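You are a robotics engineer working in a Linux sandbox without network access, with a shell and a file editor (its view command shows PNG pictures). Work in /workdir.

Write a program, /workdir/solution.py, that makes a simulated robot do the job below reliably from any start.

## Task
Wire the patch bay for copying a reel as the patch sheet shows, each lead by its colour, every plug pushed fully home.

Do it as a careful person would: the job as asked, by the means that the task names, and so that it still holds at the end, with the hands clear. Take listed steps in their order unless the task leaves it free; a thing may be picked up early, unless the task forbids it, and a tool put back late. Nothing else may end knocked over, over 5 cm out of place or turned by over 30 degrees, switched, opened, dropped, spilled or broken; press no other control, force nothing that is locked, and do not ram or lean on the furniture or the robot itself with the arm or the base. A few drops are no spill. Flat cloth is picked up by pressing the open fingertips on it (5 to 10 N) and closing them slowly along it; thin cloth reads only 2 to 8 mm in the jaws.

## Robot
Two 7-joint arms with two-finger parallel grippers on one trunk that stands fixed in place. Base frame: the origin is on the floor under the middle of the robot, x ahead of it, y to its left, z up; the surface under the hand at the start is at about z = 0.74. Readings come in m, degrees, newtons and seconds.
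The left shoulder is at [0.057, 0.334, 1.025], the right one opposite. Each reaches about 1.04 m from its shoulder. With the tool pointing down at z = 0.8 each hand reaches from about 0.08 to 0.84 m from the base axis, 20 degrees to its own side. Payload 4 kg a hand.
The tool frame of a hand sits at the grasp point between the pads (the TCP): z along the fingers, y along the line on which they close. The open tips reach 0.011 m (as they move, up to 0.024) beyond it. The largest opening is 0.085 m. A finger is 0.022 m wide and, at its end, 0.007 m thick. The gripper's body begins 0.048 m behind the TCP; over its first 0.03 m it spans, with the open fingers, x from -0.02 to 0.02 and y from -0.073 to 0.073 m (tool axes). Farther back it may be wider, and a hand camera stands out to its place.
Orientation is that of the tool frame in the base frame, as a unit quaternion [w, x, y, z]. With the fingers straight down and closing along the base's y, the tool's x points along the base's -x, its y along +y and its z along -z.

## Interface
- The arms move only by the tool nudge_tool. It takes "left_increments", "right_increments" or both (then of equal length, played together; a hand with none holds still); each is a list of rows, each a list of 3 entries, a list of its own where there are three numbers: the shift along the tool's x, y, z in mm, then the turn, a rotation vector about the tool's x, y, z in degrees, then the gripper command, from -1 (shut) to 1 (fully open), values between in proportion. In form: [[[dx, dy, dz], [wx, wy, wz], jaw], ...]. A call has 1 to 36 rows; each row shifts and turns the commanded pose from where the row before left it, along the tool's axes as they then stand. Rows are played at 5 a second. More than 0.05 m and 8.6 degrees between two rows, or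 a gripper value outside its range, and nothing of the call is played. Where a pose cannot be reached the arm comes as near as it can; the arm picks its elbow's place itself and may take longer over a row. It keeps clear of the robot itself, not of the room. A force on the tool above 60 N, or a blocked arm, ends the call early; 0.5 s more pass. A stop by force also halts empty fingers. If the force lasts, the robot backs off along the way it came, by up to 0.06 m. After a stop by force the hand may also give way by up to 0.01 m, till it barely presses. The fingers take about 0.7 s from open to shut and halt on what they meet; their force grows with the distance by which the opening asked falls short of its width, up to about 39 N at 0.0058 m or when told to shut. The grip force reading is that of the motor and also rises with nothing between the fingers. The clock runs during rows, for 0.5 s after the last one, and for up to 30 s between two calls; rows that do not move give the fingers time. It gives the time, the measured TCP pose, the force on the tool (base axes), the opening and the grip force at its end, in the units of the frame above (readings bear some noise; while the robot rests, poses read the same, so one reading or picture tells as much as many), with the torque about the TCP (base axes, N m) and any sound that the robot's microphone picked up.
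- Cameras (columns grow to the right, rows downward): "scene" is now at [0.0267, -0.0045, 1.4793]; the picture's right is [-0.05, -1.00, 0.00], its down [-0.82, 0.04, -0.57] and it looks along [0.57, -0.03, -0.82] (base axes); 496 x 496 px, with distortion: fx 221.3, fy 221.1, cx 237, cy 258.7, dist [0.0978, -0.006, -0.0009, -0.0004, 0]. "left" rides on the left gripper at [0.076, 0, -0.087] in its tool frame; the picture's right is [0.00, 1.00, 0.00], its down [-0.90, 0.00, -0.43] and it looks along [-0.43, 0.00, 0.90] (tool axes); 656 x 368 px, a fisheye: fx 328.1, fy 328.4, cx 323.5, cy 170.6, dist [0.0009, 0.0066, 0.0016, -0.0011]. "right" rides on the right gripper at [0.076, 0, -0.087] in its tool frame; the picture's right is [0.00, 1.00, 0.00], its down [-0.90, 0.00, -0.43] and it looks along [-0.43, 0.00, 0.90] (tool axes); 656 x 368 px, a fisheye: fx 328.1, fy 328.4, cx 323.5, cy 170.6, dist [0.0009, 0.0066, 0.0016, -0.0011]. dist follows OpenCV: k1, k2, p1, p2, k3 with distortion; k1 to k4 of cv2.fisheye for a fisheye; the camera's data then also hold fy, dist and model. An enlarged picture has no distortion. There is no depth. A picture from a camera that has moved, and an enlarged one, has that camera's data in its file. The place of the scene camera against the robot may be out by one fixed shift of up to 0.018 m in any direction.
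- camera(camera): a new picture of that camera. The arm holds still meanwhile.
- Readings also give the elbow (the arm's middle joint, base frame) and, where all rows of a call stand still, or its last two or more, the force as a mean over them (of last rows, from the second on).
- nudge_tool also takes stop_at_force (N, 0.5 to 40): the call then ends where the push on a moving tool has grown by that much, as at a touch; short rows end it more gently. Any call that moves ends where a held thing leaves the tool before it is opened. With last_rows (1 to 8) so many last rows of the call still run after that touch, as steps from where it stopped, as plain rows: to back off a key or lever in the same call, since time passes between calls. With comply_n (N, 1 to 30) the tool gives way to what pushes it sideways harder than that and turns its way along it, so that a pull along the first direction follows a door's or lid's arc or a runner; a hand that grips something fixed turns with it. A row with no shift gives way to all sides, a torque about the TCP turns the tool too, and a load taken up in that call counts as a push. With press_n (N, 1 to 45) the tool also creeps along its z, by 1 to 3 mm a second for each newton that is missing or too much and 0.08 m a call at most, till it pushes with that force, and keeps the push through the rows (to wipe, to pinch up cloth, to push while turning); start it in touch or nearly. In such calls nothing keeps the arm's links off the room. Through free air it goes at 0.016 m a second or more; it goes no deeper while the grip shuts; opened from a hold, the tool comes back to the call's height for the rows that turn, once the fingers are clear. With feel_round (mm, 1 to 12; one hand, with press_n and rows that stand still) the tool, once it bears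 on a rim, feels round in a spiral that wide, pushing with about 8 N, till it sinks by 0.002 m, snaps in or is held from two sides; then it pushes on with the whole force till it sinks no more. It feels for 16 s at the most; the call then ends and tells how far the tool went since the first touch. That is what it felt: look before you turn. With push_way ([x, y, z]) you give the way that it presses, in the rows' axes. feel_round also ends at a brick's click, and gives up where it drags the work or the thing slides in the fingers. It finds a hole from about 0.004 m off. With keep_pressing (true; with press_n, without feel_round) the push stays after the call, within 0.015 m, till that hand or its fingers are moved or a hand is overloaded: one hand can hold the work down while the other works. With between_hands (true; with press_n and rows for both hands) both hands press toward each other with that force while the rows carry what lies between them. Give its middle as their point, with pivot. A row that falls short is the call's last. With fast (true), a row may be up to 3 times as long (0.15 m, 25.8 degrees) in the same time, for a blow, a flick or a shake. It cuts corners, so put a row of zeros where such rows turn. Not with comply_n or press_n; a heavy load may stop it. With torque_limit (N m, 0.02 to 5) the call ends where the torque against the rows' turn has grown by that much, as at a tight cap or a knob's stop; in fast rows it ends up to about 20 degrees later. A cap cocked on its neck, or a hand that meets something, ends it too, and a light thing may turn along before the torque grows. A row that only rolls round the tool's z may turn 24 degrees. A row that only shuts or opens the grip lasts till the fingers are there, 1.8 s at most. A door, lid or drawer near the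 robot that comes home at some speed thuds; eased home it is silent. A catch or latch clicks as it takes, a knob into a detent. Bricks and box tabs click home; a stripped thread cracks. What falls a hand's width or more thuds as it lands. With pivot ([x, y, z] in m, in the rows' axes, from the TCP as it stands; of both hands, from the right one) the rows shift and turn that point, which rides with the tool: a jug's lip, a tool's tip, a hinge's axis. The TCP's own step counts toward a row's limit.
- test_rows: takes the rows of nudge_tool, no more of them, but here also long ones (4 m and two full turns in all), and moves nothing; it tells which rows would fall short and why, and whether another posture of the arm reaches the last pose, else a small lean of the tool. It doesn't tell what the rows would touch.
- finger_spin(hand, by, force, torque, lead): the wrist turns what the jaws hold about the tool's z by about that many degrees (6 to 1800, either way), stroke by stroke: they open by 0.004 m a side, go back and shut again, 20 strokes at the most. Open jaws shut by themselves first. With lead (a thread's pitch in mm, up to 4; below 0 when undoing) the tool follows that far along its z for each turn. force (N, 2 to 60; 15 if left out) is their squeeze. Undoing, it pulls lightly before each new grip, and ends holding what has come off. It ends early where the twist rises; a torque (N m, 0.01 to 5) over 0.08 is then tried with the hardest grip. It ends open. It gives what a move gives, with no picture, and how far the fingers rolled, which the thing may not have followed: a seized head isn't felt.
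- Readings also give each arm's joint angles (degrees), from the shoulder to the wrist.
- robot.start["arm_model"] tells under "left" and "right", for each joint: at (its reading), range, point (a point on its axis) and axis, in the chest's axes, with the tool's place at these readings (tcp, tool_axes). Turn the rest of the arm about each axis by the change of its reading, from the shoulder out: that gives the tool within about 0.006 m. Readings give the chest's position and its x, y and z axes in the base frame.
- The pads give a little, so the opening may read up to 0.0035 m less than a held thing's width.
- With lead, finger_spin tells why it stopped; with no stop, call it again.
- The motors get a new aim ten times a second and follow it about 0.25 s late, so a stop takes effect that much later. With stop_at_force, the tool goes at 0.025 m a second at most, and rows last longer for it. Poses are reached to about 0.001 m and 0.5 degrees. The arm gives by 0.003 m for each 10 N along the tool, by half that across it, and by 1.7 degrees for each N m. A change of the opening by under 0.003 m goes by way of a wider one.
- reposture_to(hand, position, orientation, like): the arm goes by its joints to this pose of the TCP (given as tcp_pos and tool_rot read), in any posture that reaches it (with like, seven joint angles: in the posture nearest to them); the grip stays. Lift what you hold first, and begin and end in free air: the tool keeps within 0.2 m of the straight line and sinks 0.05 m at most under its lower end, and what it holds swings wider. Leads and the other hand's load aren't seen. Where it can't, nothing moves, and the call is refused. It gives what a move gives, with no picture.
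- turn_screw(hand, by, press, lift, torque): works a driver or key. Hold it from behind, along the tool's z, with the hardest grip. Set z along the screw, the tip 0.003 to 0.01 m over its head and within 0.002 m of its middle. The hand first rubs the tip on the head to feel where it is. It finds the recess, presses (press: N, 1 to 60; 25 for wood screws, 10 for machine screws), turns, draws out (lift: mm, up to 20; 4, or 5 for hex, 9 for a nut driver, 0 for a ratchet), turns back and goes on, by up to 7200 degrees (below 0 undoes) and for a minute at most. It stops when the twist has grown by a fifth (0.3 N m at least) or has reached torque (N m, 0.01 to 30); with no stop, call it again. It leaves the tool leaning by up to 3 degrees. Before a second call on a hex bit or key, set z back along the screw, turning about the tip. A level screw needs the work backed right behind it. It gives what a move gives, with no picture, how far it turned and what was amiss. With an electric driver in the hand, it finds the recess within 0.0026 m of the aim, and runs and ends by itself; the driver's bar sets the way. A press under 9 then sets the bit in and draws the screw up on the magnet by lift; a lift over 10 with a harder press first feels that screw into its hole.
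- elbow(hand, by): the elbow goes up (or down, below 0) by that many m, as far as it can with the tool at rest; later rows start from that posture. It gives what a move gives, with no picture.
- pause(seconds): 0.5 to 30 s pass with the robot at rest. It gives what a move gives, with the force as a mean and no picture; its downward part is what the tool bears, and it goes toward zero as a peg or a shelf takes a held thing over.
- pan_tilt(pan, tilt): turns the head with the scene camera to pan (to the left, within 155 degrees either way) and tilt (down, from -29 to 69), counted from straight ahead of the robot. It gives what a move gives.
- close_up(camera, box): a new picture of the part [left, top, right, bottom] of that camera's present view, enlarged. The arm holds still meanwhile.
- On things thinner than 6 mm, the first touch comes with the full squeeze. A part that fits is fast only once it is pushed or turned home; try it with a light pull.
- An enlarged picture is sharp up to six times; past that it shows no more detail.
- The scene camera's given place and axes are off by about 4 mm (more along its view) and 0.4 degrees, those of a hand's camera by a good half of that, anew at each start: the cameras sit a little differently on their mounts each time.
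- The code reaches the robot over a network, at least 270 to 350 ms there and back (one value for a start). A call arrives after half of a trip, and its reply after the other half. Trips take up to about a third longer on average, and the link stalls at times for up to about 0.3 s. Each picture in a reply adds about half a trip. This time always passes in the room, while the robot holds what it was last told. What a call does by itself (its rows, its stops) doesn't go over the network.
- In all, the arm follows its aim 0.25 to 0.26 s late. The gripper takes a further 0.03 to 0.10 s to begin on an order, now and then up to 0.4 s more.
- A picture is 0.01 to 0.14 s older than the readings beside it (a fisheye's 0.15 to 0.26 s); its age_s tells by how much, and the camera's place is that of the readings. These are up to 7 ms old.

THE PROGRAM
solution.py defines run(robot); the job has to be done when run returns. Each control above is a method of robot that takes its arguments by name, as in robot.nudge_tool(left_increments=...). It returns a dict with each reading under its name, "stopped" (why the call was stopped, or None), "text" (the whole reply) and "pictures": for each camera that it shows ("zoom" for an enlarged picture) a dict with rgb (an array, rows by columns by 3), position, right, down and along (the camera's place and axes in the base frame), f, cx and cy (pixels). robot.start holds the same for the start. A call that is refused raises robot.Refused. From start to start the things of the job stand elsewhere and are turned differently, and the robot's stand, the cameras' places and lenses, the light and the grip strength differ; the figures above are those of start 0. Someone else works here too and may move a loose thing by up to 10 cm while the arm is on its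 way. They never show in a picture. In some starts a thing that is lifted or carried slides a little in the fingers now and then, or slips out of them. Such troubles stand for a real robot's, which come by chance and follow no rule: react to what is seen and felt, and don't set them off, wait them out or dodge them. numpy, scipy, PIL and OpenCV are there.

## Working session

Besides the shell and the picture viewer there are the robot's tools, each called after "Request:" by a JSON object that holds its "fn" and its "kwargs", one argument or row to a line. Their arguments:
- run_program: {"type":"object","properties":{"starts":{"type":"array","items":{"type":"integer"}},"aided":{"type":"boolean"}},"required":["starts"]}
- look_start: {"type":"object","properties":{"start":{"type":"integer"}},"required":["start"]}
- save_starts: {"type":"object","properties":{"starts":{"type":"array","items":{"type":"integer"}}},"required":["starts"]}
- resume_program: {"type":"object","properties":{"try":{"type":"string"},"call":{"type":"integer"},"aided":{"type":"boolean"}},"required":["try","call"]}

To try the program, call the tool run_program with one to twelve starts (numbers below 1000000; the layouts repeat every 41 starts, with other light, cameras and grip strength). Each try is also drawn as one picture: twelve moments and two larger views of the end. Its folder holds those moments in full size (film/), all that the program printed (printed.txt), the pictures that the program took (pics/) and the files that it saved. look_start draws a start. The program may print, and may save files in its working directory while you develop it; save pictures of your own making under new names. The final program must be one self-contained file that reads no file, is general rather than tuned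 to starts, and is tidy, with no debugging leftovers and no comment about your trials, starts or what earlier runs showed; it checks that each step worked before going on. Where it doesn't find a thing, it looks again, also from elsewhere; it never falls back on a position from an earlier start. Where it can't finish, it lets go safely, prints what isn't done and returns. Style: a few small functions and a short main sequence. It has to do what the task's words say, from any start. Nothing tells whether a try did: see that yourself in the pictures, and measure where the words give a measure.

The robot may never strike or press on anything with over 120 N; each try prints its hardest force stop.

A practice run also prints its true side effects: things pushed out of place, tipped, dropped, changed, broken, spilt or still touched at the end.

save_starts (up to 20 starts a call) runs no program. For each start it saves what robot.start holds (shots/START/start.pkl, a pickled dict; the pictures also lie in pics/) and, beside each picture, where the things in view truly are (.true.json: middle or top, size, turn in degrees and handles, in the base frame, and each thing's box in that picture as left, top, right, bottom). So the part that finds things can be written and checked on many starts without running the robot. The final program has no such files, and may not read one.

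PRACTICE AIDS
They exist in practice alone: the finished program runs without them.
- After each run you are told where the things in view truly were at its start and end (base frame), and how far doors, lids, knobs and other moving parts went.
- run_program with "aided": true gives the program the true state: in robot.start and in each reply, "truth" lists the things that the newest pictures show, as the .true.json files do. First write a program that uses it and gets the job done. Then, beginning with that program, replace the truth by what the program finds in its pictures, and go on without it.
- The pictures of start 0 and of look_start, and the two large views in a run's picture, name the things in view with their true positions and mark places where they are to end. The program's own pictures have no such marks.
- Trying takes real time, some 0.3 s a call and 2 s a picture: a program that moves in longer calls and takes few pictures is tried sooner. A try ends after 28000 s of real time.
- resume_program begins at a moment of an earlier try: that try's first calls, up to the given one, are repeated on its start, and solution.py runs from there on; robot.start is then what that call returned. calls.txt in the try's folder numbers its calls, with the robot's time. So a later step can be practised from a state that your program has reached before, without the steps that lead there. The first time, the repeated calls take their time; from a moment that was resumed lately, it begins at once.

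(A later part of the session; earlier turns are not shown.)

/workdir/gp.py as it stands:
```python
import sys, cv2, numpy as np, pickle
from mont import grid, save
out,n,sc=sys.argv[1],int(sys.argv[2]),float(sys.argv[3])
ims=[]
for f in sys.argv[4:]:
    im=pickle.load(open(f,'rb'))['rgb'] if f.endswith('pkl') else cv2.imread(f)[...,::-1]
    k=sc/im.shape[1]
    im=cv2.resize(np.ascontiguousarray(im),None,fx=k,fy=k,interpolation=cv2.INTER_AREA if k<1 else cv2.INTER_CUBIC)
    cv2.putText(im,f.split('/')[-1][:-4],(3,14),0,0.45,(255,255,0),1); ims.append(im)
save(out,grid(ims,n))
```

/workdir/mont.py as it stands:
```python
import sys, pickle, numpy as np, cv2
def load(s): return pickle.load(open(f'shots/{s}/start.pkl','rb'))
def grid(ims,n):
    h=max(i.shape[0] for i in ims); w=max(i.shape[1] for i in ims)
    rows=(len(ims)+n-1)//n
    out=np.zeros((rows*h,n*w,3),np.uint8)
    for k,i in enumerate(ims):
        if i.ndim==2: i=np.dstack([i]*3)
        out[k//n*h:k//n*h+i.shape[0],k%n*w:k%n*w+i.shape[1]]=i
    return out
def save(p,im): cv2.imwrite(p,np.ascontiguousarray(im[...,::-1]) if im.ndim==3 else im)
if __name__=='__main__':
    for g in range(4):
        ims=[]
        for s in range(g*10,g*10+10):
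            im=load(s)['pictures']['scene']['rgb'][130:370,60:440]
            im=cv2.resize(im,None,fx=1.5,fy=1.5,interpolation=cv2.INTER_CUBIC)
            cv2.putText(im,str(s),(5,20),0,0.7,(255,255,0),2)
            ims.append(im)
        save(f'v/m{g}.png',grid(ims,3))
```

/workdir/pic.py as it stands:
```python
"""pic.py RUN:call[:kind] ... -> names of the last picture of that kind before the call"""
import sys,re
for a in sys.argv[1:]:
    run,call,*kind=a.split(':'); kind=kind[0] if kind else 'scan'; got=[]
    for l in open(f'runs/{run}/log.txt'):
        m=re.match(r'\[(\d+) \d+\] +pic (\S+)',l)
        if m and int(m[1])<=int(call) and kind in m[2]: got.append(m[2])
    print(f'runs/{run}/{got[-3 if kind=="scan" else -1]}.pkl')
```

Request:
{"fn": "run_program", "kwargs": {
  "starts": [1,4,8,10,12,14,19,25,27,33,36,38],
  "aided": true
}}

```text
start 1: the program ran to its end; ended at 1307 s after 650 calls; force stops 0; side effects: none; picture: runs/023_start1/film.png
truly, at the start (base frame, m): patch lead middle [0.551, 0.414, 0.743]; jack plug middle [0.585, 0.287, 0.747], turned -170.0 degrees; jack plug middle [0.625, 0.305, 0.747], turned 138.0 degrees; patch lead middle [0.491, -0.157, 0.743]; jack plug middle [0.453, -0.031, 0.747], turned 66.0 degrees; jack plug middle [0.497, -0.026, 0.747], turned 168.0 degrees; patch lead middle [0.469, 0.414, 0.743]; jack plug middle [0.439, 0.286, 0.747], turned 150.0 degrees; jack plug middle [0.483, 0.284, 0.747], turned 152.0 degrees; patch lead middle [0.705, -0.305, 0.743]; jack plug middle [0.643, -0.191, 0.747], turned -169.0 degrees; jack plug middle [0.684, -0.175, 0.747], turned 151.0 degrees; patch lead middle [0.737, 0.419, 0.743]; jack plug middle [0.709, 0.291, 0.747], turned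 79.0 degrees; jack plug middle [0.753, 0.289, 0.747], turned 161.0 degrees
truly, at the end (base frame, m): patch lead middle [0.48, 0.23, 0.749]; jack plug middle [0.561, 0.206, 0.749], turned -38.0 degrees; jack plug middle [0.5, 0.155, 0.748], turned 78.0 degrees; patch lead middle [0.709, 0.157, 0.837]; jack plug middle [0.685, 0.129, 0.798], turned -6.0 degrees; jack plug middle [0.625, 0.13, 0.798], turned -149.0 degrees; patch lead middle [0.701, 0.028, 0.839]; jack plug middle [0.685, 0.082, 0.798], turned 179.0 degrees; jack plug middle [0.625, -0.012, 0.798], turned -155.0 degrees; patch lead middle [0.705, -0.305, 0.743]; jack plug middle [0.643, -0.191, 0.747], turned -169.0 degrees; jack plug middle [0.684, -0.175, 0.747], turned 151.0 degrees; patch lead middle [0.737, 0.419, 0.743]; jack plug middle [0.709, 0.291, 0.747], turned 79.0 degrees; jack plug middle [0.753, 0.289, 0.747], turned 161.0 degrees

start 4: the program ran to its end; ended at 1324 s after 613 calls; force stops 1, the hardest at 60 N; side effects: dub plug white in is still touched; dub lead white is still touched; picture: runs/023_start4/film.png
truly, at the start (base frame, m): patch lead middle [0.551, 0.197, 0.743]; jack plug middle [0.561, 0.066, 0.747], turned 76.0 degrees; jack plug middle [0.604, 0.077, 0.747], turned 135.0 degrees; patch lead middle [0.565, -0.306, 0.743]; jack plug middle [0.478, -0.212, 0.747], turned 175.0 degrees; jack plug middle [0.512, -0.184, 0.747], turned -170.0 degrees; patch lead middle [0.54, 0.061, 0.743]; jack plug middle [0.518, -0.047, 0.747], turned 45.0 degrees; jack plug middle [0.557, -0.068, 0.747], turned 140.0 degrees; patch lead middle [0.622, -0.544, 0.743]; jack plug middle [0.611, -0.413, 0.747], turned 162.0 degrees; jack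 plug middle [0.654, -0.416, 0.747], turned 84.0 degrees; patch lead middle [0.721, 0.231, 0.743]; jack plug middle [0.658, 0.116, 0.747], turned 63.0 degrees; jack plug middle [0.7, 0.102, 0.747], turned 145.0 degrees; patch sheet middle [0.832, -0.414, 0.873], turned -99.0 degrees
truly, at the end (base frame, m): patch lead middle [0.658, -0.115, 0.907]; jack plug middle [0.685, -0.024, 0.798], turned 175.0 degrees; jack plug middle [0.625, -0.211, 0.798], turned -29.0 degrees; patch lead middle [0.68, -0.083, 0.832]; jack plug middle [0.685, -0.117, 0.798], turned -4.0 degrees; jack plug middle [0.625, -0.118, 0.798], turned -22.0 degrees; patch lead middle [0.673, -0.191, 0.817]; jack plug middle [0.685, -0.165, 0.798], turned 150.0 degrees; jack plug middle [0.625, -0.259, 0.798], turned -43.0 degrees; patch lead middle [0.656, -0.147, 0.844]; jack plug middle [0.685, -0.212, 0.798], turned 3.0 degrees; jack plug middle [0.625, -0.024, 0.798], turned 13.0 degrees; patch lead middle [-0.072, -0.046, 0.682]; jack plug middle [-0.091, -0.049, 0.495], turned -102.0 degrees; jack plug middle [0.076, -0.003, 0.748], turned -60.0 degrees

start 8: the program ran to its end; ended at 1349 s after 651 calls; force stops 0; side effects: none; picture: runs/023_start8/film.png
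truly, at the start (base frame, m): patch lead middle [0.503, 0.284, 0.743]; jack plug middle [0.464, 0.158, 0.747], turned 157.0 degrees; jack plug middle [0.507, 0.153, 0.747], turned 99.0 degrees; patch lead middle [0.477, -0.336, 0.743]; jack plug middle [0.39, -0.237, 0.747], turned 101.0 degrees; jack plug middle [0.428, -0.214, 0.747], turned -177.0 degrees; patch lead middle [0.364, 0.11, 0.743]; jack plug middle [0.37, -0.021, 0.747], turned 157.0 degrees; jack plug middle [0.413, -0.012, 0.747], turned 174.0 degrees; patch lead middle [0.451, -0.461, 0.743]; jack plug middle [0.43, -0.332, 0.748], turned 156.0 degrees; jack plug middle [0.472, -0.331, 0.747], turned 18.0 degrees; patch lead middle [0.593, 0.3, 0.743]; jack plug middle [0.555, 0.174, 0.747], turned 75.0 degrees; jack plug middle [0.598, 0.169, 0.747], turned 156.0 degrees; return box leaflet middle [0.781, 0.15, 0.873], turned 90.0 degrees
truly, at the end (base frame, m): patch lead middle [0.443, -0.084, 0.792]; jack plug middle [0.364, -0.07, 0.75], turned -119.0 degrees; jack plug middle [0.394, -0.185, 0.748], turned 119.0 degrees; patch lead middle [0.464, -0.056, 0.777]; jack plug middle [0.525, -0.067, 0.798], turned -66.0 degrees; jack plug middle [0.359, 0.004, 0.748], turned 111.0 degrees; patch lead middle [0.578, -0.104, 0.836]; jack plug middle [0.525, -0.161, 0.798], turned 20.0 degrees; jack plug middle [0.585, -0.068, 0.798], turned 176.0 degrees; patch lead middle [0.521, -0.036, 0.813]; jack plug middle [0.525, 0.026, 0.798], turned 180.0 degrees; jack plug middle [0.383, -0.123, 0.749], turned -143.0 degrees; patch lead middle [0.593, 0.3, 0.743]; jack plug middle [0.555, 0.175, 0.748], turned 169.0 degrees; jack plug middle [0.598, 0.169, 0.748], turned 146.0 degrees

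start 10: the program ran to its end; ended at 1458 s after 717 calls; force stops 0; side effects: none; picture: runs/023_start10/film.png
truly, at the start (base frame, m): patch lead middle [0.514, 0.455, 0.743]; jack plug middle [0.474, 0.329, 0.747], turned 157.0 degrees; jack plug middle [0.518, 0.323, 0.747], turned 91.0 degrees; patch lead middle [0.416, -0.199, 0.743]; jack plug middle [0.398, -0.07, 0.747], turned 57.0 degrees; jack plug middle [0.442, -0.071, 0.747], turned 159.0 degrees; patch lead middle [0.432, 0.36, 0.743]; jack plug middle [0.397, 0.234, 0.747], turned 149.0 degrees; jack plug middle [0.44, 0.23, 0.747], turned 153.0 degrees; patch lead middle [0.531, -0.32, 0.743]; jack plug middle [0.487, -0.196, 0.747], turned 177.0 degrees; jack plug middle [0.53, -0.188, 0.747], turned 98.0 degrees; patch lead middle [0.646, 0.447, 0.743]; jack plug middle [0.599, 0.326, 0.747], turned 102.0 degrees; jack plug middle [0.641, 0.316, 0.747], turned 156.0 degrees; patch sheet middle [0.721, -0.23, 0.873], turned -96.0 degrees
truly, at the end (base frame, m): patch lead middle [0.555, 0.1, 0.836]; jack plug middle [0.525, 0.036, 0.798], turned 45.0 degrees; jack plug middle [0.585, 0.177, 0.798], turned 14.0 degrees; patch lead middle [0.531, 0.092, 0.821]; jack plug middle [0.585, 0.083, 0.798], turned 2.0 degrees; jack plug middle [0.525, 0.082, 0.798], turned -24.0 degrees; patch lead middle [0.459, 0.0, 0.794]; jack plug middle [0.525, -0.011, 0.798], turned -104.0 degrees; jack plug middle [0.367, -0.041, 0.748], turned 76.0 degrees; patch lead middle [0.572, 0.059, 0.851]; jack plug middle [0.585, -0.012, 0.798], turned -6.0 degrees; jack plug middle [0.525, 0.176, 0.798], turned 2.0 degrees; patch lead middle [0.494, 0.165, 0.801]; jack plug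 middle [0.375, 0.156, 0.748], turned -122.0 degrees; jack plug middle [0.525, 0.129, 0.798], turned -164.0 degrees

start 12: the program ran to its end; ended at 1630 s after 798 calls; force stops 0; side effects: none; picture: runs/023_start12/film.png
truly, at the start (base frame, m): patch lead middle [0.624, 0.443, 0.745]; jack plug middle [0.629, 0.305, 0.747], turned -175.0 degrees; jack plug middle [0.668, 0.329, 0.748], turned -149.0 degrees; patch lead middle [0.492, -0.26, 0.743]; jack plug middle [0.518, -0.132, 0.747], turned -5.0 degrees; jack plug middle [0.559, -0.148, 0.747], turned 117.0 degrees; patch lead middle [0.587, 0.241, 0.743]; jack plug middle [0.547, 0.117, 0.747], turned 141.0 degrees; jack plug middle [0.591, 0.11, 0.747], turned 156.0 degrees; patch lead middle [0.628, -0.371, 0.743]; jack plug middle [0.632, -0.24, 0.747], turned 155.0 degrees; jack plug middle [0.675, -0.248, 0.747], turned 76.0 degrees; patch lead middle [0.697, 0.378, 0.743]; jack plug middle [0.728, 0.252, 0.747], turned 152.0 degrees; jack plug middle [0.768, 0.268, 0.747], turned 84.0 degrees
truly, at the end (base frame, m): patch lead middle [0.709, 0.067, 0.827]; jack plug middle [0.675, -0.061, 0.798], turned 119.0 degrees; jack plug middle [0.735, 0.126, 0.798], turned 171.0 degrees; patch lead middle [0.688, 0.046, 0.82]; jack plug middle [0.735, 0.033, 0.798], turned 6.0 degrees; jack plug middle [0.675, 0.032, 0.798], turned -8.0 degrees; patch lead middle [0.741, -0.072, 0.824]; jack plug middle [0.735, -0.014, 0.798], turned -175.0 degrees; jack plug middle [0.675, -0.109, 0.798], turned -161.0 degrees; patch lead middle [0.701, 0.0, 0.835]; jack plug middle [0.735, -0.061, 0.798], turned 10.0 degrees; jack plug middle [0.675, 0.126, 0.798], turned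 -35.0 degrees; patch lead middle [0.602, -0.056, 0.787]; jack plug middle [0.543, -0.023, 0.748], turned -177.0 degrees; jack plug middle [0.565, -0.176, 0.749], turned -62.0 degrees

start 14: the program ran to its end; ended at 1366 s after 616 calls; force stops 0; side effects: none; picture: runs/023_start14/film.png
truly, at the start (base frame, m): patch lead middle [0.683, 0.486, 0.745]; jack plug middle [0.632, 0.368, 0.747], turned 159.0 degrees; jack plug middle [0.653, 0.359, 0.748], turned -176.0 degrees; patch lead middle [0.47, -0.211, 0.742]; jack plug middle [0.503, -0.084, 0.747], turned -24.0 degrees; jack plug middle [0.543, -0.103, 0.747], turned -24.0 degrees; patch lead middle [0.491, 0.262, 0.743]; jack plug middle [0.531, 0.137, 0.747], turned -164.0 degrees; jack plug middle [0.57, 0.158, 0.747], turned -163.0 degrees; patch lead middle [0.666, -0.268, 0.743]; jack plug middle [0.622, -0.144, 0.747], turned 177.0 degrees; jack plug middle [0.666, -0.136, 0.747], turned 97.0 degrees; patch lead middle [0.664, 0.415, 0.75]; jack plug middle [0.724, 0.314, 0.75], turned -130.0 degrees; jack plug middle [0.755, 0.317, 0.747], turned -133.0 degrees
truly, at the end (base frame, m): patch lead middle [0.62, -0.022, 0.795]; jack plug middle [0.531, 0.097, 0.753], turned 13.0 degrees; jack plug middle [0.675, 0.036, 0.798], turned 38.0 degrees; patch lead middle [0.689, 0.105, 0.823]; jack plug middle [0.735, 0.083, 0.798], turned 9.0 degrees; jack plug middle [0.675, 0.082, 0.798], turned -21.0 degrees; patch lead middle [0.524, 0.069, 0.759]; jack plug middle [0.529, 0.002, 0.748], turned -24.0 degrees; jack plug middle [0.609, 0.023, 0.748], turned -177.0 degrees; patch lead middle [0.686, 0.057, 0.836]; jack plug middle [0.735, -0.011, 0.798],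 turned -1.0 degrees; jack plug middle [0.675, 0.176, 0.798], turned -25.0 degrees; patch lead middle [0.494, 0.421, 0.743]; jack plug middle [0.5, 0.285, 0.747], turned -168.0 degrees; jack plug middle [0.556, 0.308, 0.747], turned -171.0 degrees

start 19: the program ran to its end; ended at 1410 s after 720 calls; force stops 0; side effects: none; picture: runs/023_start19/film.png
truly, at the start (base frame, m): patch lead middle [0.622, 0.276, 0.746]; jack plug middle [0.615, 0.143, 0.748], turned -165.0 degrees; jack plug middle [0.661, 0.152, 0.748], turned -159.0 degrees; patch lead middle [0.617, -0.328, 0.743]; jack plug middle [0.535, -0.23, 0.747], turned 173.0 degrees; jack plug middle [0.571, -0.204, 0.747], turned -165.0 degrees; patch lead middle [0.609, 0.163, 0.743]; jack plug middle [0.564, 0.041, 0.747], turned 152.0 degrees; jack plug middle [0.606, 0.032, 0.747], turned 145.0 degrees; patch lead middle [0.653, -0.53, 0.743]; jack plug middle [0.671, -0.4, 0.747], turned 151.0 degrees; jack plug middle [0.713, -0.413, 0.747], turned 124.0 degrees; patch lead middle [0.682, 0.23, 0.743]; jack plug middle [0.719, 0.104, 0.747], turned -179.0 degrees; jack plug middle [0.759, 0.124, 0.747], turned 178.0 degrees
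truly, at the end (base frame, m): patch lead middle [0.649, -0.227, 0.813]; jack plug middle [0.675, -0.164, 0.798], turned 77.0 degrees; jack plug middle [0.555, -0.15, 0.751], turned 30.0 degrees; patch lead middle [0.698, -0.159, 0.831]; jack plug middle [0.735, -0.118, 0.798], turned -4.0 degrees; jack plug middle [0.675, -0.117, 0.798], turned 143.0 degrees; patch lead middle [0.612, 0.163, 0.743]; jack plug middle [0.59, 0.038, 0.748], turned 159.0 degrees; jack plug middle [0.61, 0.031, 0.748], turned 14.0 degrees; patch lead middle [0.653, -0.53, 0.743]; jack plug middle [0.671, -0.4, 0.747], turned 151.0 degrees; jack plug middle [0.713, -0.413, 0.747], turned 124.0 degrees; patch lead middle [0.682, 0.23, 0.743]; jack plug middle [0.719, 0.104, 0.748], turned 165.0 degrees; jack plug middle [0.759, 0.124, 0.747], turned 178.0 degrees

start 25: the program ran to its end; ended at 1377 s after 638 calls; force stops 0; side effects: none; picture: runs/023_start25/film.png
truly, at the start (base frame, m): patch lead middle [0.661, 0.303, 0.743]; jack plug middle [0.622, 0.182, 0.747], turned 162.0 degrees; jack plug middle [0.671, 0.167, 0.747], turned 161.0 degrees; patch lead middle [0.558, -0.314, 0.743]; jack plug middle [0.571, -0.184, 0.747], turned 21.0 degrees; jack plug middle [0.614, -0.196, 0.747], turned 132.0 degrees; patch lead middle [0.57, 0.27, 0.743]; jack plug middle [0.539, 0.138, 0.747], turned 128.0 degrees; jack plug middle [0.583, 0.146, 0.747], turned 146.0 degrees; patch lead middle [0.593, -0.426, 0.744]; jack plug middle [0.57, -0.297, 0.748], turned -131.0 degrees; jack plug middle [0.614, -0.297, 0.747], turned 142.0 degrees; patch lead middle [0.759, 0.307, 0.743]; jack plug middle [0.741, 0.178, 0.747], turned 83.0 degrees;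 jack plug middle [0.785, 0.179, 0.747], turned 165.0 degrees
truly, at the end (base frame, m): patch lead middle [0.724, -0.056, 0.903]; jack plug middle [0.735, 0.026, 0.798], turned 177.0 degrees; jack plug middle [0.675, -0.161, 0.798], turned -46.0 degrees; patch lead middle [0.678, -0.083, 0.83]; jack plug middle [0.735, -0.067, 0.798], turned -1.0 degrees; jack plug middle [0.675, -0.067, 0.798], turned -23.0 degrees; patch lead middle [0.614, -0.055, 0.787]; jack plug middle [0.735, -0.114, 0.802], turned 178.0 degrees; jack plug middle [0.569, 0.003, 0.748], turned -168.0 degrees; patch lead middle [0.712, -0.098, 0.849]; jack plug middle [0.675, 0.026, 0.798], turned -38.0 degrees; jack plug middle [0.735, -0.162, 0.798], turned 3.0 degrees; patch lead middle [0.637, 0.01, 0.783]; jack plug middle [0.675, -0.02, 0.798], turned 176.0 degrees; jack plug middle [0.609, 0.163, 0.748], turned -170.0 degrees

start 27: the program ran to its end; ended at 1150 s after 548 calls; force stops 0; side effects: none; picture: runs/023_start27/film.png
truly, at the start (base frame, m): patch lead middle [0.675, 0.254, 0.743]; jack plug middle [0.619, 0.136, 0.747], turned 149.0 degrees; jack plug middle [0.661, 0.124, 0.747], turned 93.0 degrees; patch lead middle [0.554, -0.25, 0.743]; jack plug middle [0.514, -0.125, 0.747], turned 67.0 degrees; jack plug middle [0.558, -0.119, 0.747], turned 169.0 degrees; patch lead middle [0.547, 0.125, 0.743]; jack plug middle [0.515, -0.002, 0.747], turned 141.0 degrees; jack plug middle [0.558, -0.005, 0.747], turned 158.0 degrees; patch lead middle [0.714, -0.492, 0.743]; jack plug middle [0.692, -0.362, 0.747], turned 166.0 degrees; jack plug middle [0.736, -0.362, 0.747], turned 87.0 degrees; patch lead middle [0.761, 0.267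, 0.743]; jack plug middle [0.756, 0.136, 0.747], turned 90.0 degrees; jack plug middle [0.8, 0.142, 0.747], turned 171.0 degrees
truly, at the end (base frame, m): patch lead middle [0.703, -0.048, 0.9]; jack plug middle [0.735, 0.026, 0.798], turned 174.0 degrees; jack plug middle [0.675, -0.161, 0.798], turned -41.0 degrees; patch lead middle [0.683, -0.097, 0.821]; jack plug middle [0.735, -0.068, 0.798], turned -1.0 degrees; jack plug middle [0.675, -0.067, 0.798], turned -21.0 degrees; patch lead middle [0.742, -0.173, 0.824]; jack plug middle [0.735, -0.115, 0.798], turned 176.0 degrees; jack plug middle [0.675, -0.209, 0.798], turned -165.0 degrees; patch lead middle [0.705, -0.097, 0.85]; jack plug middle [0.735, -0.161, 0.798], turned 0.0 degrees; jack plug middle [0.675, 0.026, 0.798], turned 14.0 degrees; patch lead middle [0.695, -0.12, 0.891]; jack plug middle [0.735, -0.209, 0.798], turned 167.0 degrees; jack plug middle [0.675, -0.021, 0.798], turned -19.0 degrees

start 33: the program ran to its end; ended at 1424 s after 634 calls; force stops 0; side effects: none; picture: runs/023_start33/film.png
truly, at the start (base frame, m): patch lead middle [0.673, 0.391, 0.743]; jack plug middle [0.625, 0.269, 0.748], turned -138.0 degrees; jack plug middle [0.668, 0.26, 0.747], turned 115.0 degrees; patch lead middle [0.505, -0.273, 0.743]; jack plug middle [0.501, -0.142, 0.747], turned 51.0 degrees; jack plug middle [0.545, -0.148, 0.747], turned 153.0 degrees; patch lead middle [0.62, 0.244, 0.743]; jack plug middle [0.559, 0.128, 0.747], turned 129.0 degrees; jack plug middle [0.6, 0.114, 0.747], turned 142.0 degrees; patch lead middle [0.767, -0.379, 0.743]; jack plug middle [0.728, -0.254, 0.747], turned 174.0 degrees; jack plug middle [0.771, -0.248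, 0.747], turned 95.0 degrees; patch lead middle [0.798, 0.409, 0.743]; jack plug middle [0.749, 0.291, 0.747], turned 70.0 degrees; jack plug middle [0.79, 0.277, 0.747], turned 151.0 degrees
truly, at the end (base frame, m): patch lead middle [0.547, 0.183, 0.749]; jack plug middle [0.613, 0.154, 0.749], turned -34.0 degrees; jack plug middle [0.542, 0.109, 0.748], turned 63.0 degrees; patch lead middle [0.689, 0.055, 0.83]; jack plug middle [0.735, 0.033, 0.798], turned -2.0 degrees; jack plug middle [0.675, 0.032, 0.798], turned -27.0 degrees; patch lead middle [0.656, -0.133, 0.784]; jack plug middle [0.675, -0.061, 0.798], turned 26.0 degrees; jack plug middle [0.511, -0.086, 0.747], turned -117.0 degrees; patch lead middle [0.767, -0.379, 0.743]; jack plug middle [0.728, -0.254, 0.747], turned 174.0 degrees; jack plug middle [0.771, -0.248, 0.747], turned 95.0 degrees; patch lead middle [0.798, 0.409, 0.743]; jack plug middle [0.749, 0.291, 0.747], turned 70.0 degrees; jack plug middle [0.79, 0.277, 0.747], turned 151.0 degrees

start 36: the program ran to its end; ended at 1305 s after 641 calls; force stops 0; side effects: none; picture: runs/023_start36/film.png
truly, at the start (base frame, m): patch lead middle [0.689, 0.284, 0.743]; jack plug middle [0.63, 0.167, 0.748], turned 41.0 degrees; jack plug middle [0.672, 0.154, 0.747], turned 110.0 degrees; patch lead middle [0.541, -0.482, 0.743]; jack plug middle [0.568, -0.354, 0.747], turned 37.0 degrees; jack plug middle [0.609, -0.371, 0.747], turned 139.0 degrees; patch lead middle [0.609, 0.163, 0.743]; jack plug middle [0.572, 0.046, 0.747], turned 101.0 degrees; jack plug middle [0.613, 0.03, 0.747], turned 145.0 degrees; patch lead middle [0.786, -0.532, 0.743]; jack plug middle [0.71, -0.429, 0.747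], turned -157.0 degrees; jack plug middle [0.746, -0.405, 0.747], turned 108.0 degrees; patch lead middle [0.803, 0.211, 0.743]; jack plug middle [0.752, 0.098, 0.747], turned 32.0 degrees; jack plug middle [0.791, 0.079, 0.747], turned 144.0 degrees
truly, at the end (base frame, m): patch lead middle [0.654, -0.165, 0.829]; jack plug middle [0.675, -0.212, 0.798], turned -40.0 degrees; jack plug middle [0.675, -0.165, 0.798], turned 3.0 degrees; patch lead middle [0.693, -0.097, 0.827]; jack plug middle [0.735, -0.117, 0.798], turned 1.0 degrees; jack plug middle [0.675, -0.118, 0.798], turned -18.0 degrees; patch lead middle [0.655, 0.04, 0.79]; jack plug middle [0.735, -0.023, 0.798], turned 177.0 degrees; jack plug middle [0.467, 0.087, 0.749], turned -102.0 degrees; patch lead middle [0.786, -0.532, 0.743]; jack plug middle [0.71, -0.429, 0.748], turned -161.0 degrees; jack plug middle [0.75, -0.405, 0.747], turned 91.0 degrees; patch lead middle [0.678, 0.005, 0.809]; jack plug middle [0.675, -0.024, 0.798], turned -175.0 degrees; jack plug middle [0.529, 0.066, 0.755], turned -154.0 degrees

start 38: the program ran to its end; ended at 1327 s after 672 calls; force stops 0; side effects: none; picture: runs/023_start38/film.png
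truly, at the start (base frame, m): patch lead middle [0.648, 0.332, 0.743]; jack plug middle [0.598, 0.21, 0.747], turned 152.0 degrees; jack plug middle [0.641, 0.201, 0.747], turned 94.0 degrees; patch lead middle [0.574, -0.441, 0.743]; jack plug middle [0.551, -0.312, 0.747], turned 60.0 degrees; jack plug middle [0.595, -0.312, 0.747], turned 161.0 degrees; patch lead middle [0.512, 0.181, 0.743]; jack plug middle [0.532, 0.051, 0.747], turned 163.0 degrees; jack plug middle [0.574, 0.065, 0.747], turned -180.0 degrees; patch lead middle [0.657, -0.485, 0.743]; jack plug middle [0.671, -0.354, 0.747], turned 151.0 degrees; jack plug middle [0.714, -0.366, 0.747], turned 72.0 degrees; patch lead middle [0.74, 0.323, 0.743]; jack plug middle [0.694, 0.2, 0.747], turned 71.0 degrees; jack plug middle [0.737, 0.192, 0.747], turned 152.0 degrees; patch sheet middle [0.875, -0.29, 0.873], turned -92.0 degrees
truly, at the end (base frame, m): patch lead middle [0.714, -0.04, 0.838]; jack plug middle [0.735, 0.026, 0.798], turned -175.0 degrees; jack plug middle [0.675, -0.161, 0.798], turned -33.0 degrees; patch lead middle [0.726, -0.016, 0.83]; jack plug middle [0.735, -0.067, 0.798], turned 130.0 degrees; jack plug middle [0.675, -0.068, 0.798], turned -121.0 degrees; patch lead middle [0.717, -0.154, 0.82]; jack plug middle [0.735, -0.114, 0.798], turned 179.0 degrees; jack plug middle [0.675, -0.208, 0.799], turned -36.0 degrees; patch lead middle [0.73, -0.088, 0.856]; jack plug middle [0.735, -0.161, 0.798], turned -1.0 degrees; jack plug middle [0.675, 0.026, 0.798], turned 15.0 degrees; patch lead middle [0.638, 0.023, 0.784]; jack plug middle [0.675, -0.021, 0.798], turned -178.0 degrees; jack plug middle [0.591, 0.178, 0.748], turned -163.0 degrees
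```

```bash
cd /workdir && ./br.sh 023_start27,023_start1,023_start4,023_start8 | cut -c1-1500
```

```text
023_start27
@45 t80 blue | @51take r h97 s0.97 t30 | to 2 h185 | p2 home 34.3 snap | lay_anew | @104  {'heard': 'pop'} None | to 2 h185 | p3 home 33.4 snap | @144take r h-116 s0.98 t-78 | to 8 h185 | p4 home 21.7 snap
@185 t372 yellow | @191take l h-97 s0.98 t30 | to 3 h175 | p2 home 32.9 snap | @231take l h116 s0.98 t-78 b7 | to 11 h175 | p2 home 20.6 snap
@265 t536 red | @271take l h-106 s0.99 t30 | to 0 h175 | p2 home 30.7 snap | @312take l h152 s0.98 t-78 | to 10 h175 | p2 home 21.1 snap
@347 t701 green | @353take r h90 s0.98 t30 | to 4 h185 | p2 home 32.8 snap | @397take r h-118 s0.98 t-78 | to 6 h185 | p2 home 20.9 snap
@429 t873 white | @435take l h-83 s0.99 t30 | to 7 h175 | p2 home 31.1 snap | lay_anew | @483  {'heard': 'pop'} None | to 5 h175 | p2 home 32.6 snap | @515take r h-121 s0.87 t-78 | to 7 h185 | p2 home 20.0 snap | @548 t1148 FILLED 10
023_start1
@45 t92 yellow | @51take l h-93 s0.98 t30 | to 3 h175 | p2 home 30.4 snap | lay_anew | @99  {'heard': 'pop'} None | to 3 h175 | p3 home 33.6 snap | @136take l h115 s0.98 t-78 | to 11 h175 | p2 home 21.8 snap
@167 t375 blue | @203take l h96 s0.94 t-78 | to 8 h175 | p2 home 20.5 snap | lay_anew | @250  {'heard': 'pop'} None | to 2 h175 | p3 home 33.2 snap | @291take l h154 d13 s0.98 t-78 | to 8 h175 | p8 home 19.7 snap
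@353 t712 red | @359take l h-64 s0.98 t30 | to 0 h175 | put_down | p12 @432 t863 !! the pin does not find its socket | @447take l h-96 s0.87 t30 | to 0 h175 | put_down | p12 @517 t1022 !! the pin does not find its socket | @528take l h177 s0.98 t-78 | to 10 h175 | p2 home 19.6 snap | lay_anew | @578  {'heard': 'pop'} None | to 0 h175 | put_down | p12 @645 t1299 !! the pin does not find its socket | @650 t1305 FILLED 4
023_start4
@45 t79 blue | @51take r h129 s0.98 t-78 | to 8 h185 | p2 home 20.3 snap | lay_anew | @100  {'heard': 'pop'} None | to 2 h185 | p2 home 33.5 snap | @137take r h-106 s0.98 t-78 b-7 | to 8 h185 | p2 home 21.0 snap
@168 t356 yellow | @174take r h-118 s0.94 t-78 | to 11 h165 | p2 home 21.8 snap | lay_anew | @222  {'heard': 'pop'} None | to 3 h175 | p2 home 32.4 snap | @255take r h-133 s0.97 t-78 | to 11 h165 | p10 home 35.9  | p0 home 22.3 snap
@335 t689 red | @341take l h-76 s0.98 t30 | to 0 h175 | p2 home 32.8 snap | @378take l h155 s0.98 t-78 | to 10 h175 | p2 home 19.5 snap
@411 t847 green | @417take r h86 s0.99 t30 | to 4 h185 | p2 home 31.2 snap | @456take r h-124 s0.98 t-78 | to 6 h185 | p2 home 20.1 snap
@486 t1003 white | @492take l h-110 s0.96 t-78 | to 7 h175 | p7 home 23.4 snap | @540  {'the left forearm leant on something, up to 14 N': ''} None | lay_anew | @559  {'heard': 'pop'} None | to 5 h175 | p2 home 34.4 snap | lay_anew | @604 t1285 FORCE right [-0.9, -3.0, 3.1] [0.6702, -0.2586, 0.8236] | @605  {'heard': 'pop'} None | @606  {'heard': 'thud'} stopped in row 32 (right hand): the force on the tool passed  | @606 t1309 SHORT right ([ 0.4887 -0.1851 1.0639] h85 d30) for ([ 0.4856 -0.1848 1.214 ] h85 d30) [-61 50 -79 10 | @608 t1316 !! the right hand did not get where it was sent | @613 t1322 FILLED 8
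023_start8
@45 t76 yellow | @51take l h-78 s0.99 t30 | to 3 h175 | p2 home 30.4 snap | @92take l h151 d14 s0.98 t-78 | to 11 h175 | p8 home 20.3 snap
@155 t277 blue | @161take r h121 s0.96 t30 | to 2 h185 | @172  {} stopped in row 7 (right hand): force | @172 t328 SHORT right ([ 0.5734 -0.0705 0.8959] h-176 d120) for ([ 0.5713 -0.0676 0.8718] h185 d120) [ 18 33 - | put_down | @178 t352 !! the right hand did not get where it was sent | @195take r h119 s0.91 t-78 | to 8 h175 | p2 home 22.6  | p0 home 25.2  | sweep | p1 @240 t477 SHORT right ([ 0.4725 -0.064 0.8446] h-5 d13) for ([ 0.4231 -0.0655 0.8442] h355 d12) [ 39 74 -39 12 | p1 home 21.8 snap | @256 t498 SHORT right ([ 0.4881 -0.0646 0.8112] h-5 d12) for ([ 0.4303 -0.0591 0.8273] h-5 d11) [ 38 78 -36 12 | lay_anew | @277 t545 !! no plug stands in the socket | @287take r h-151 s0.97 t80 | put_down | @299 t606 !! the blue plug had to be moved first | @310take r h91 s0.97 t30 | to 2 h175 | @321  {} stopped in row 7 (right hand): force | @321 t662 SHORT right ([ 0.5729 -0.0674 0.8972] h175 d120) for ([ 0.5716 -0.0652 0.8735] h175 d120) [ 28 33 -1 | put_down | @327 t686 !! the right hand did not get where it was sent | lay_anew | @341  {} stopped in row 2 (right hand): force | @341 t721 FORCE right [-0.7, 0.1, 4.1] [0.5125, -0.0666, 0.8304] | @341 t721 SHORT right ([ 0.5125 -0.0662 0.8304] h-175 d120) for ([ 0.5114 -0.0679 0.8233] h185 d120) [ 9 44 -4 | @342 t722 FORCE right [-0.8, -0.1, 4.7] [0.5125, -0.0677, 0.829] | @343 t724 !! the right hand did not get where it was sent
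@348 t730 green | @353take r h98 s0.95 t80 a-0.031 | put_down | @366 t776 !! the green plug had to be moved first | @377take r h99 s0.98 t-78 | to 6 h185 | p4 home 23.7  | p0 home 26.6  | sweep | p2 home 27.1  | sweep | p2 home 22.6 snap | lay_anew | @492 t1012 !! no plug stands in the socket | @502take l h-180 d36 s0.97 t50 | put_down | @515 t1064 !! the green plug had to be moved first | lay_anew | @536 t1107 !! no plug stands in the socket
@541 t1114 red | @547take l h-98 s0.97 t30 | to 0 h175 | put_down | p12 @614 t1253 !! the pin does not find its socket | @629take l h106 s0.97 t-78 | to 10 h175 | @640 t1309 SHORT left ([ 0.4693 -0.1148 0.9237] h-5 d40) for ([ 0.5067 -0.1125 0.8642] h355 d12) [ -89 -43 -139 | put_down | @646 t1331 !! the left hand did not get where it was sent | @647  {'heard': 'thud'} None | @651 t1347 FILLED 4
```

```bash
cd /workdir && ./br.sh 023_start10,023_start12,023_start14,023_start19 | cut -c1-1400
```

```text
023_start10
@45 t78 blue | @51take r h88 s0.97 t30 | to 2 h185 | p2 home 30.6 snap | @90take r h-104 s0.98 t-78 | to 8 h185 | p2 home 22.0 snap
@125 t240 yellow | @131take l h-96 s0.99 t30 | to 3 h175 | @140  {} stopped in row 7 (left hand): force | @140 t287 SHORT left ([0.5713 0.0815 0.8989] h175 d120) for ([0.5712 0.0838 0.8735] h175 d120) [ 12 34 -31 105 | put_down | @146 t311 !! the left hand did not get where it was sent | @161take l h-156 s0.99 t-78 | to 11 h175 | p3 home 19.0 snap | lay_anew | @220 t449 !! no plug stands in the socket | @230take l h134 s0.97 t80 | put_down | @241 t511 !! the yellow plug had to be moved first | lay_anew | @262 t555 !! no plug stands in the socket
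@267 t561 red | @273take l h-98 s0.99 t30 | to 0 h175 | put_down | p12 @339 t697 !! the pin does not find its socket | @354take r h109 s0.98 t30 | to 0 h185 | p2 home 31.7 snap | @396take l h-102 d30 s0.96 t-78 | to 10 h175 | p7 home 33.4  | p0 home 23.5 snap | @460 t906 SHORT left ([0.4749 0.0394 0.8138] h-5 d12) for ([0.428 0.0434 0.8297] h-5 d12) [ 40 78 -33 130 131 
@465 t920 green | @471take r h101 s0.98 t30 | to 4 h175 | p2 home 30.8 snap | @512take r h-135 s0.99 t-78 | to 6 h185 | p2 home 20.7 snap
@545 t1086 white | @553take l h-103 s0.98 t-68 | to 7 h205 | @562  {} stopped in row 9 (left hand): force | @562 t1134 SHORT left ([0.5077 0.1701 0.8785] h25 d22) for ([0.5082 0.1687 0.8668] h385 d22) [ 46 49 -13 127 98 | put_down | @568 t1156 !! the left hand did not get where it was sent | @579take l h-86 s0.97 t30 | to 5 h175 | @590  {} stopped in row 7 (left hand): force | @590 t1221 SHORT left ([ 0.5726 -0.0065 0.8843] h175 d120) for ([ 0.5709 -0.0102 0.8732] h175 d120) [ 23 41 -31 | put_down | @596 t1244 !! the left hand did not get where it was sent | @618take r h122 s0.97 t-78 | to 7 h185 | p10 home 41.3  | p0 home 26.8  | sweep | p2 home 23.1 snap | @717 t1456 FILLED 8
023_start12
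@45 t76 blue | @51take r h69 s0.97 t30 | to 2 h185 | p2 home 28.9 snap | @91take r h-112 s0.97 t-78 b-7 | to 8 h185 | p2 home 18.8  | p0 home 27.0  | sweep | p2 home 23.5 snap
@156 t297 yellow | @162take l h-99 s0.97 t30 | to 3 h175 | p2 home 31.6 snap | lay_anew | @207  {'heard': 'pop'} None | to 3 h175 | p2 home 32.7 snap | lay_anew | @250  {'heard': 'pop'} None | to 3 h175 | p2 home 32.8 snap | @284take l h124 s0.98 t-78 | to 11 h175 | p2 home 20.3 snap
@318 t693 red | @324take l h-84 s0.98 t30 | to 0 h175 | p2 home 32.0 snap | @365take l h166 s0.98 t-78 b-7 | to 10 h175 | p2 home 20.1 snap
@396 t857 green | @402take r h79 s0.98 t30 | to 4 h185 | p2 home 29.9 snap | @444take r h-85 s0.97 t-78 | to 6 h185 | p2 home 22.5 snap
@475 t1023 white | @481take l h-66 s0.97 t30 | to 5 h175 | p2 home 33.4 snap | lay_anew | @530 t1145 FORCE right [-2.1, -0.9, 3.5] [0.7202, -0.1079, 0.8244] | @531  {'heard': 'pop'} None | to 5 h175 | p2 home 32.4  | p0 home 29.7  | sweep | p2 home 29.4  | sweep | p2 home 36.7  | sweep | p2 home 28.9  | sweep | p2 home 28.9  | sweep | @678  {} stopped in row 4 (right hand): force | p1 @678 t1428 SHORT right ([ 0.7424 -0.0812 0.8546] h176 d119) for ([ 0.7586 -0.0669 0.8562] h175 d120) [ 8 56 -37 | p1 home 32.1  | sweep | p2 home 32.3  | sweep | p4 home 37.1  | sweep | p2 home 37.1  | put_down | @793 t1620 !! the plug does not go home | @798 t1627 FILLED 8
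023_start14
@45 t88 blue | @51take r h65 s0.96 t30 | to 2 h185 | p2 home 30.6 snap | @91take r h-104 s0.97 t-78 | to 8 h185 | p2 home 22.5 snap
@123 t260 yellow | @129take l h-63 s0.99 t30 | to 3 h175 | @138  {} stopped in row 7 (left hand): force | @138 t307 SHORT left ([0.7221 0.0819 0.8983] h175 d120) for ([0.7213 0.0842 0.8726] h175 d120) [ 1 53 -48 76 6 | put_down | @144 t331 !! the left hand did not get where it was sent | @159take l h-144 s0.98 t-78 | to 11 h175 | p2 home 20.7 snap | lay_anew | @209 t464 !! no plug stands in the socket | @219take l h115 s0.96 t80 a0.035 | put_down | @232 t529 !! the yellow plug had to be moved first | @243take l h-44 s0.97 t30 | to 3 h175 | @254  {} stopped in row 7 (left hand): force | @254 t586 SHORT left ([0.723 0.0891 0.8852] h175 d120) for ([0.7212 0.0842 0.8729] h175 d120) [ 14 46 -19 78 4 | put_down | @260 t614 !! the left hand did not get where it was sent | lay_anew | @279  {'heard': 'pop'} None | to 3 h175 | @283  {} stopped in row 7 (left hand): force | @283 t705 SHORT left ([0.7195 0.0827 0.9009] h175 d120) for ([0.7212 0.0842 0.8733] h175 d120) [ -2 56 -57 76  | put_down | @289 t729 !! the left hand did not get where it was sent
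@294 t736 green | @300take r h95 s0.97 t30 | to 4 h185 | p2 home 32.1 snap | @342take r h-109 s0.98 t-78 | to 6 h185 | p2 home 21.4 snap
@374 t899 red | @379take l h-106 s0.89 t80 a0.035 | put_down | @392 t945 !! the red plug had to be moved first | @407take l h-92 s0.89 t30 | to 0 h175 | put_down | p12 @478 t1105 !! the pin does not find its socket | @493take l h-93 s0.99 t30 | to 0 h175 | put_down | p12 @561 t1259 !! the pin does not find its socket | @572take l h-116 s0.98 t-78 | to 10 h175 | p2 home 23.6  | p0 home 25.4 snap | @616 t1364 FILLED 5
023_start19
@45 t77 blue | @51take r h128 s0.81 t-78 | to 8 h185 | p2 home 20.4 snap | lay_anew | @98  {'heard': 'pop'} None | to 2 h185 | p2 home 36.1  | p0 home 34.2  | sweep | p7 home 33.9  | sweep | p2 home 37.0  | sweep | p2 home 35.4  | sweep | p2 home 39.0  | sweep | p2 home 33.7 snap | @280take r h-172 d-3 s0.98 t-78 | to 8 h185 | put_down | p12 @349 t650 !! the pin does not find its socket | lay_anew | @366  {'heard': 'pop'} None | to 2 h185 | p2 home 33.2 snap | @399take r h-130 d10 s0.95 t-78 | to 8 h185 | p8 home 23.1 snap
@459 t890 red | @465take l h-87 s0.98 t30 | to 0 h175 | put_down | p12 @534 t1043 !! the pin does not find its socket | @551take l h-91 s0.98 t30 | to 0 h175 | put_down | p12 @622 t1218 !! the pin does not find its socket | @633take l h-151 s0.97 t-78 | to 10 h175 | p2 home 23.5  | p0 home 26.8  | sweep | p2 home 27.0  | sweep | p2 home 22.1 snap | @720 t1408 FILLED 3
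```

```bash
cd /workdir && ./br.sh 023_start25,023_start33,023_start36,023_start38 | cut -c1-1400
```

```text
023_start25
@45 t79 yellow | @51take l h-98 s0.99 t30 | to 3 h175 | p2 home 32.2 snap | lay_anew | @97  {'heard': 'pop'} None | to 3 h185 | p2 home 33.4 snap | lay_anew | @138  {} stopped in row 1 (left hand): force | @138 t320 SHORT left ([ 0.7201 -0.113 0.8265] h175 d119) for ([ 0.5353 -0.188 1.214 ] h-85 d30) [ 26 71 -47 47 | put_down | @141  {} stopped in row 1 (left hand): force | @141 t327 FORCE left [3.8, -1.1, -2.9] [0.7196, -0.1129, 0.8281] | @141 t327 SHORT left ([ 0.7196 -0.1128 0.8281] h174 d117) for ([0.5498 0.0037 0.7999] h-100 d45) [ 26 71 -47 4 | @144 t331 !! the left hand did not get where it was sent | @158take r h-133 s0.94 t80 a0.035 | put_down | @169 t399 !! the yellow plug had to be moved first | @195take r h-65 s0.98 t-78 | to 11 h185 | @203  {'heard': 'thud'} stopped in row 32 (right hand): the held thing left the tool | @203 t448 SHORT right ([ 0.4484 -0.0994 1.2218] h-20 d72) for ([ 0.5879 -0.2061 0.9279] h365 d62) [ 31 13 -16  | @205 t451 !! the right hand did not get where it was sent
@210 t463 blue | @216take r h74 s0.97 t30 | to 2 h185 | p2 home 31.3 snap | lay_anew | @262  {'heard': 'pop'} None | to 2 h185 | p2 home 33.3 snap | @294take r h-117 s0.97 t-78 | to 8 h185 | p2 home 21.8 snap
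@326 t728 green | @332take r h64 s0.97 t30 | to 4 h185 | p2 home 29.9 snap | @370take r h-154 d6 s0.97 t-78 | to 6 h185 | put_down | p10 @429 t925 !! the pin does not find its socket | @440take r h87 s0.98 t-78 | to 6 h185 | p4 home 21.3 snap
@477 t1032 red | @483take l h-98 s0.99 t30 | to 0 h175 | p2 home 32.9 snap | @523take l h155 s0.98 t-78 | to 10 h175 | p2 home 20.1 snap
@556 t1195 yellow | search | @581take l h27 s0.98 t80 a0.035 b-7 | put_down | @594 t1281 !! the yellow plug had to be moved first
@599 t1290 white | @605take l h-88 s0.99 t30 | to 7 h175 | p2 home 30.9 snap | @638 t1375 FILLED 7
023_start33
@45 t81 blue | @51take r h82 s0.95 t30 | to 2 h185 | p2 home 31.0 snap | @95take r h-93 s0.97 t-78 | to 8 h185 | p2 home 21.0 snap
@128 t256 yellow | @134take l h-108 s0.98 t-78 | to 11 h175 | p2 home 20.3 snap | lay_anew | @181  {'heard': 'pop'} None | to 3 h175 | @185  {} stopped in row 7 (left hand): force | @185 t433 SHORT left ([0.72 0.0361 0.899 ] h175 d120) for ([0.721 0.0338 0.8733] h175 d120) [ 4 58 -56 71 76 5 | put_down | @191 t458 !! the left hand did not get where it was sent | @206take l h-78 s0.99 t30 | to 3 h175 | @217  {} stopped in row 7 (left hand): force | @217 t525 SHORT left ([0.7232 0.0362 0.8965] h175 d120) for ([0.721 0.0338 0.8714] h175 d120) [ 8 55 -46 71 68 | put_down | @223 t550 !! the left hand did not get where it was sent | @238take l h-92 s0.99 t30 b7 | to 3 h175 | @249  {} stopped in row 7 (left hand): force | @249 t618 SHORT left ([0.7174 0.0349 0.8962] h175 d120) for ([0.7193 0.034 0.8715] h175 d120) [ 8 54 -46 72 68 | put_down | @255 t644 !! the left hand did not get where it was sent | @266take l h-102 s0.97 t-78 | to 11 h175 | p4 home 17.5 snap | lay_anew | @329 t801 !! no plug stands in the socket
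@334 t807 red | @340take l h-78 s0.99 t30 | to 0 h175 | put_down | p12 @411 t960 !! the pin does not find its socket | @426take l h-102 s0.85 t30 | to 0 h175 | put_down | p12 @497 t1125 !! the pin does not find its socket | @512take l h150 s0.97 t-78 | to 10 h175 | p2 home 21.3 snap | lay_anew | @562  {'heard': 'pop'} None | to 0 h175 | put_down | p12 @629 t1415 !! the pin does not find its socket | @634 t1421 FILLED 3
023_start36
@45 t80 blue | @51take r h68 s0.94 t30 | to 2 h185 | p2 home 30.0 snap | @94take r h-104 s0.97 t-78 | to 8 h185 | p2 home 20.1 snap
@126 t243 yellow | @132take l h-112 s0.98 t-78 | to 11 h175 | p2 home 20.4 snap | lay_anew | @181 t368 !! no plug stands in the socket | lay_anew | @202 t410 !! no plug stands in the socket | lay_anew | @221 t452 !! no plug stands in the socket
@226 t457 red | @232take l h-104 s0.99 t30 | to 0 h175 | put_down | p12 @303 t606 !! the pin does not find its socket | @324take l h111 s0.97 t-78 | to 10 h175 | p2 home 24.9  | p0 home 26.6  | sweep | p2 home 23.4 snap | lay_anew | @410  {'heard': 'pop'} None | to 0 h185 | p2 home 35.1 snap | @448take r h144 s0.97 t-78 | to 10 h185 | p2 home 20.7 snap
@479 t971 green | @484take r h124 s0.94 t80 a0.035 | put_down | @495 t1006 !! the green plug had to be moved first | @505take r h124 s0.95 t80 b-7 | put_down | @516 t1046 !! the green plug had to be moved first | @526take r h124 s0.95 t80 a0.035 | put_down | @537 t1087 !! the green plug had to be moved first | @547take r h124 s0.95 t80 b-7 | put_down | @557 t1127 !! the green plug had to be moved first | @567take r h124 s0.94 t80 a0.035 | put_down | @577 t1167 !! the green plug had to be moved first | @587take r h124 s0.95 t80 b-7 | put_down | @596 t1205 !! the green plug had to be moved first
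@601 t1211 white | @607take l h-115 s0.96 t-78 b-7 | to 7 h175 | @615  {'heard': 'thud'} None | p2 home 21.7 snap | @641 t1303 FILLED 6
023_start38
@45 t75 yellow | @51take l h-71 s0.99 t30 | to 3 h175 | p2 home 30.4 snap | lay_anew | @98  {'heard': 'pop'} None | to 3 h185 | p2 home 33.0 snap | @134take r h-125 d9 s0.98 t-78 | to 11 h185 | p2 home 22.4 snap
@168 t358 blue | @174take r h90 s0.97 t30 | to 2 h175 | p2 home 31.9 snap | lay_anew | @219  {'heard': 'pop'} None | to 2 h175 | put_down | p12 @279 t612 !! the pin does not find its socket | @296take r h53 s0.97 t30 | to 2 h175 | p3 home 31.9 snap | @345take r h-173 d4 s0.97 t-78 | to 8 h185 | p10 home 42.4  | p0 home 23.0 snap
@429 t864 red | @435take l h-102 s0.99 t30 | to 0 h175 | p2 home 34.8  | p0 home 36.9  | sweep | p2 home 35.8 snap | @512take l h135 s0.97 t-78 | to 10 h175 | p4 home 19.1 snap
@555 t1089 green | @561take r h74 s0.99 t30 | to 4 h185 | p2 home 30.5 snap | @600take r h-113 s0.98 t-78 | to 6 h185 | p2 home 20.8 snap
@632 t1243 white | @638take l h-100 s0.98 t30 | to 7 h175 | p2 home 32.0 snap | @672 t1325 FILLED 9
```

```bash
cd /workdir && awk -F'[][ ]' '$2>=359 && $2<=400' runs/023_start1/log.txt | cut -c1-230 | head -50
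```

```text
[359 720] > take [left, G(P([0.5824 0.2957 0.7475] h-64 d-0 s0.98 e[0, 0, 1]) open 0.022 tilt 30 along 0.0 bank 0), red]
[361 727]   pic 060_take_l
[361 727]   relook 0.98 [ 0.4967 -0.4903  0.    ] 0.288869662555328
[366 736]   grip left 0.0 0.0147 36.9 ([0.5756 0.3094 0.7616] h-64 d30) [0.4, -0.8, 0.6] [-63  83 -58 101   1  25 104]
[366 736]   hold [-0.4 -0.  -0.2]
[366 736] > plug_in [left, T(0 h175), red]
[370 764] > insert [left, T(0 h175)]
[373 769] peck (0.0, 0.007, 0.0) -1.1 [-0.1, -0.3, 0.6]
[374 769]   pic 061_insert_l
[374 769]   rings 1 [ 0.5 -0.5  0. ]
[379 776] peck (0.0, 0.0, 0.0) 0.1 [-0.7, -0.8, 0.7]
[383 782] peck (0.0018, 0.0, 0.0) 0.1 [-1.7, 1.6, 1.4]
[388 788] peck (-0.0018, 0.0, 0.0) -0.3 [-1.0, 0.2, 0.7]
[393 794] peck (0.0, 0.0015, 0.0) -0.2 [-0.5, 0.0, 0.8]
[398 801] peck (0.0, -0.0015, 0.0) -0.3 [-1.0, 0.4, 0.6]
```

```bash
cd /workdir && python gp.py v/a.png 3 560 $(python pic.py 023_start1:400:insert 023_start19:500:insert 023_start33:380:insert 023_start36:280:insert 023_start27:300:insert 023_start10:300:insert)
```

```text
(no output)
```

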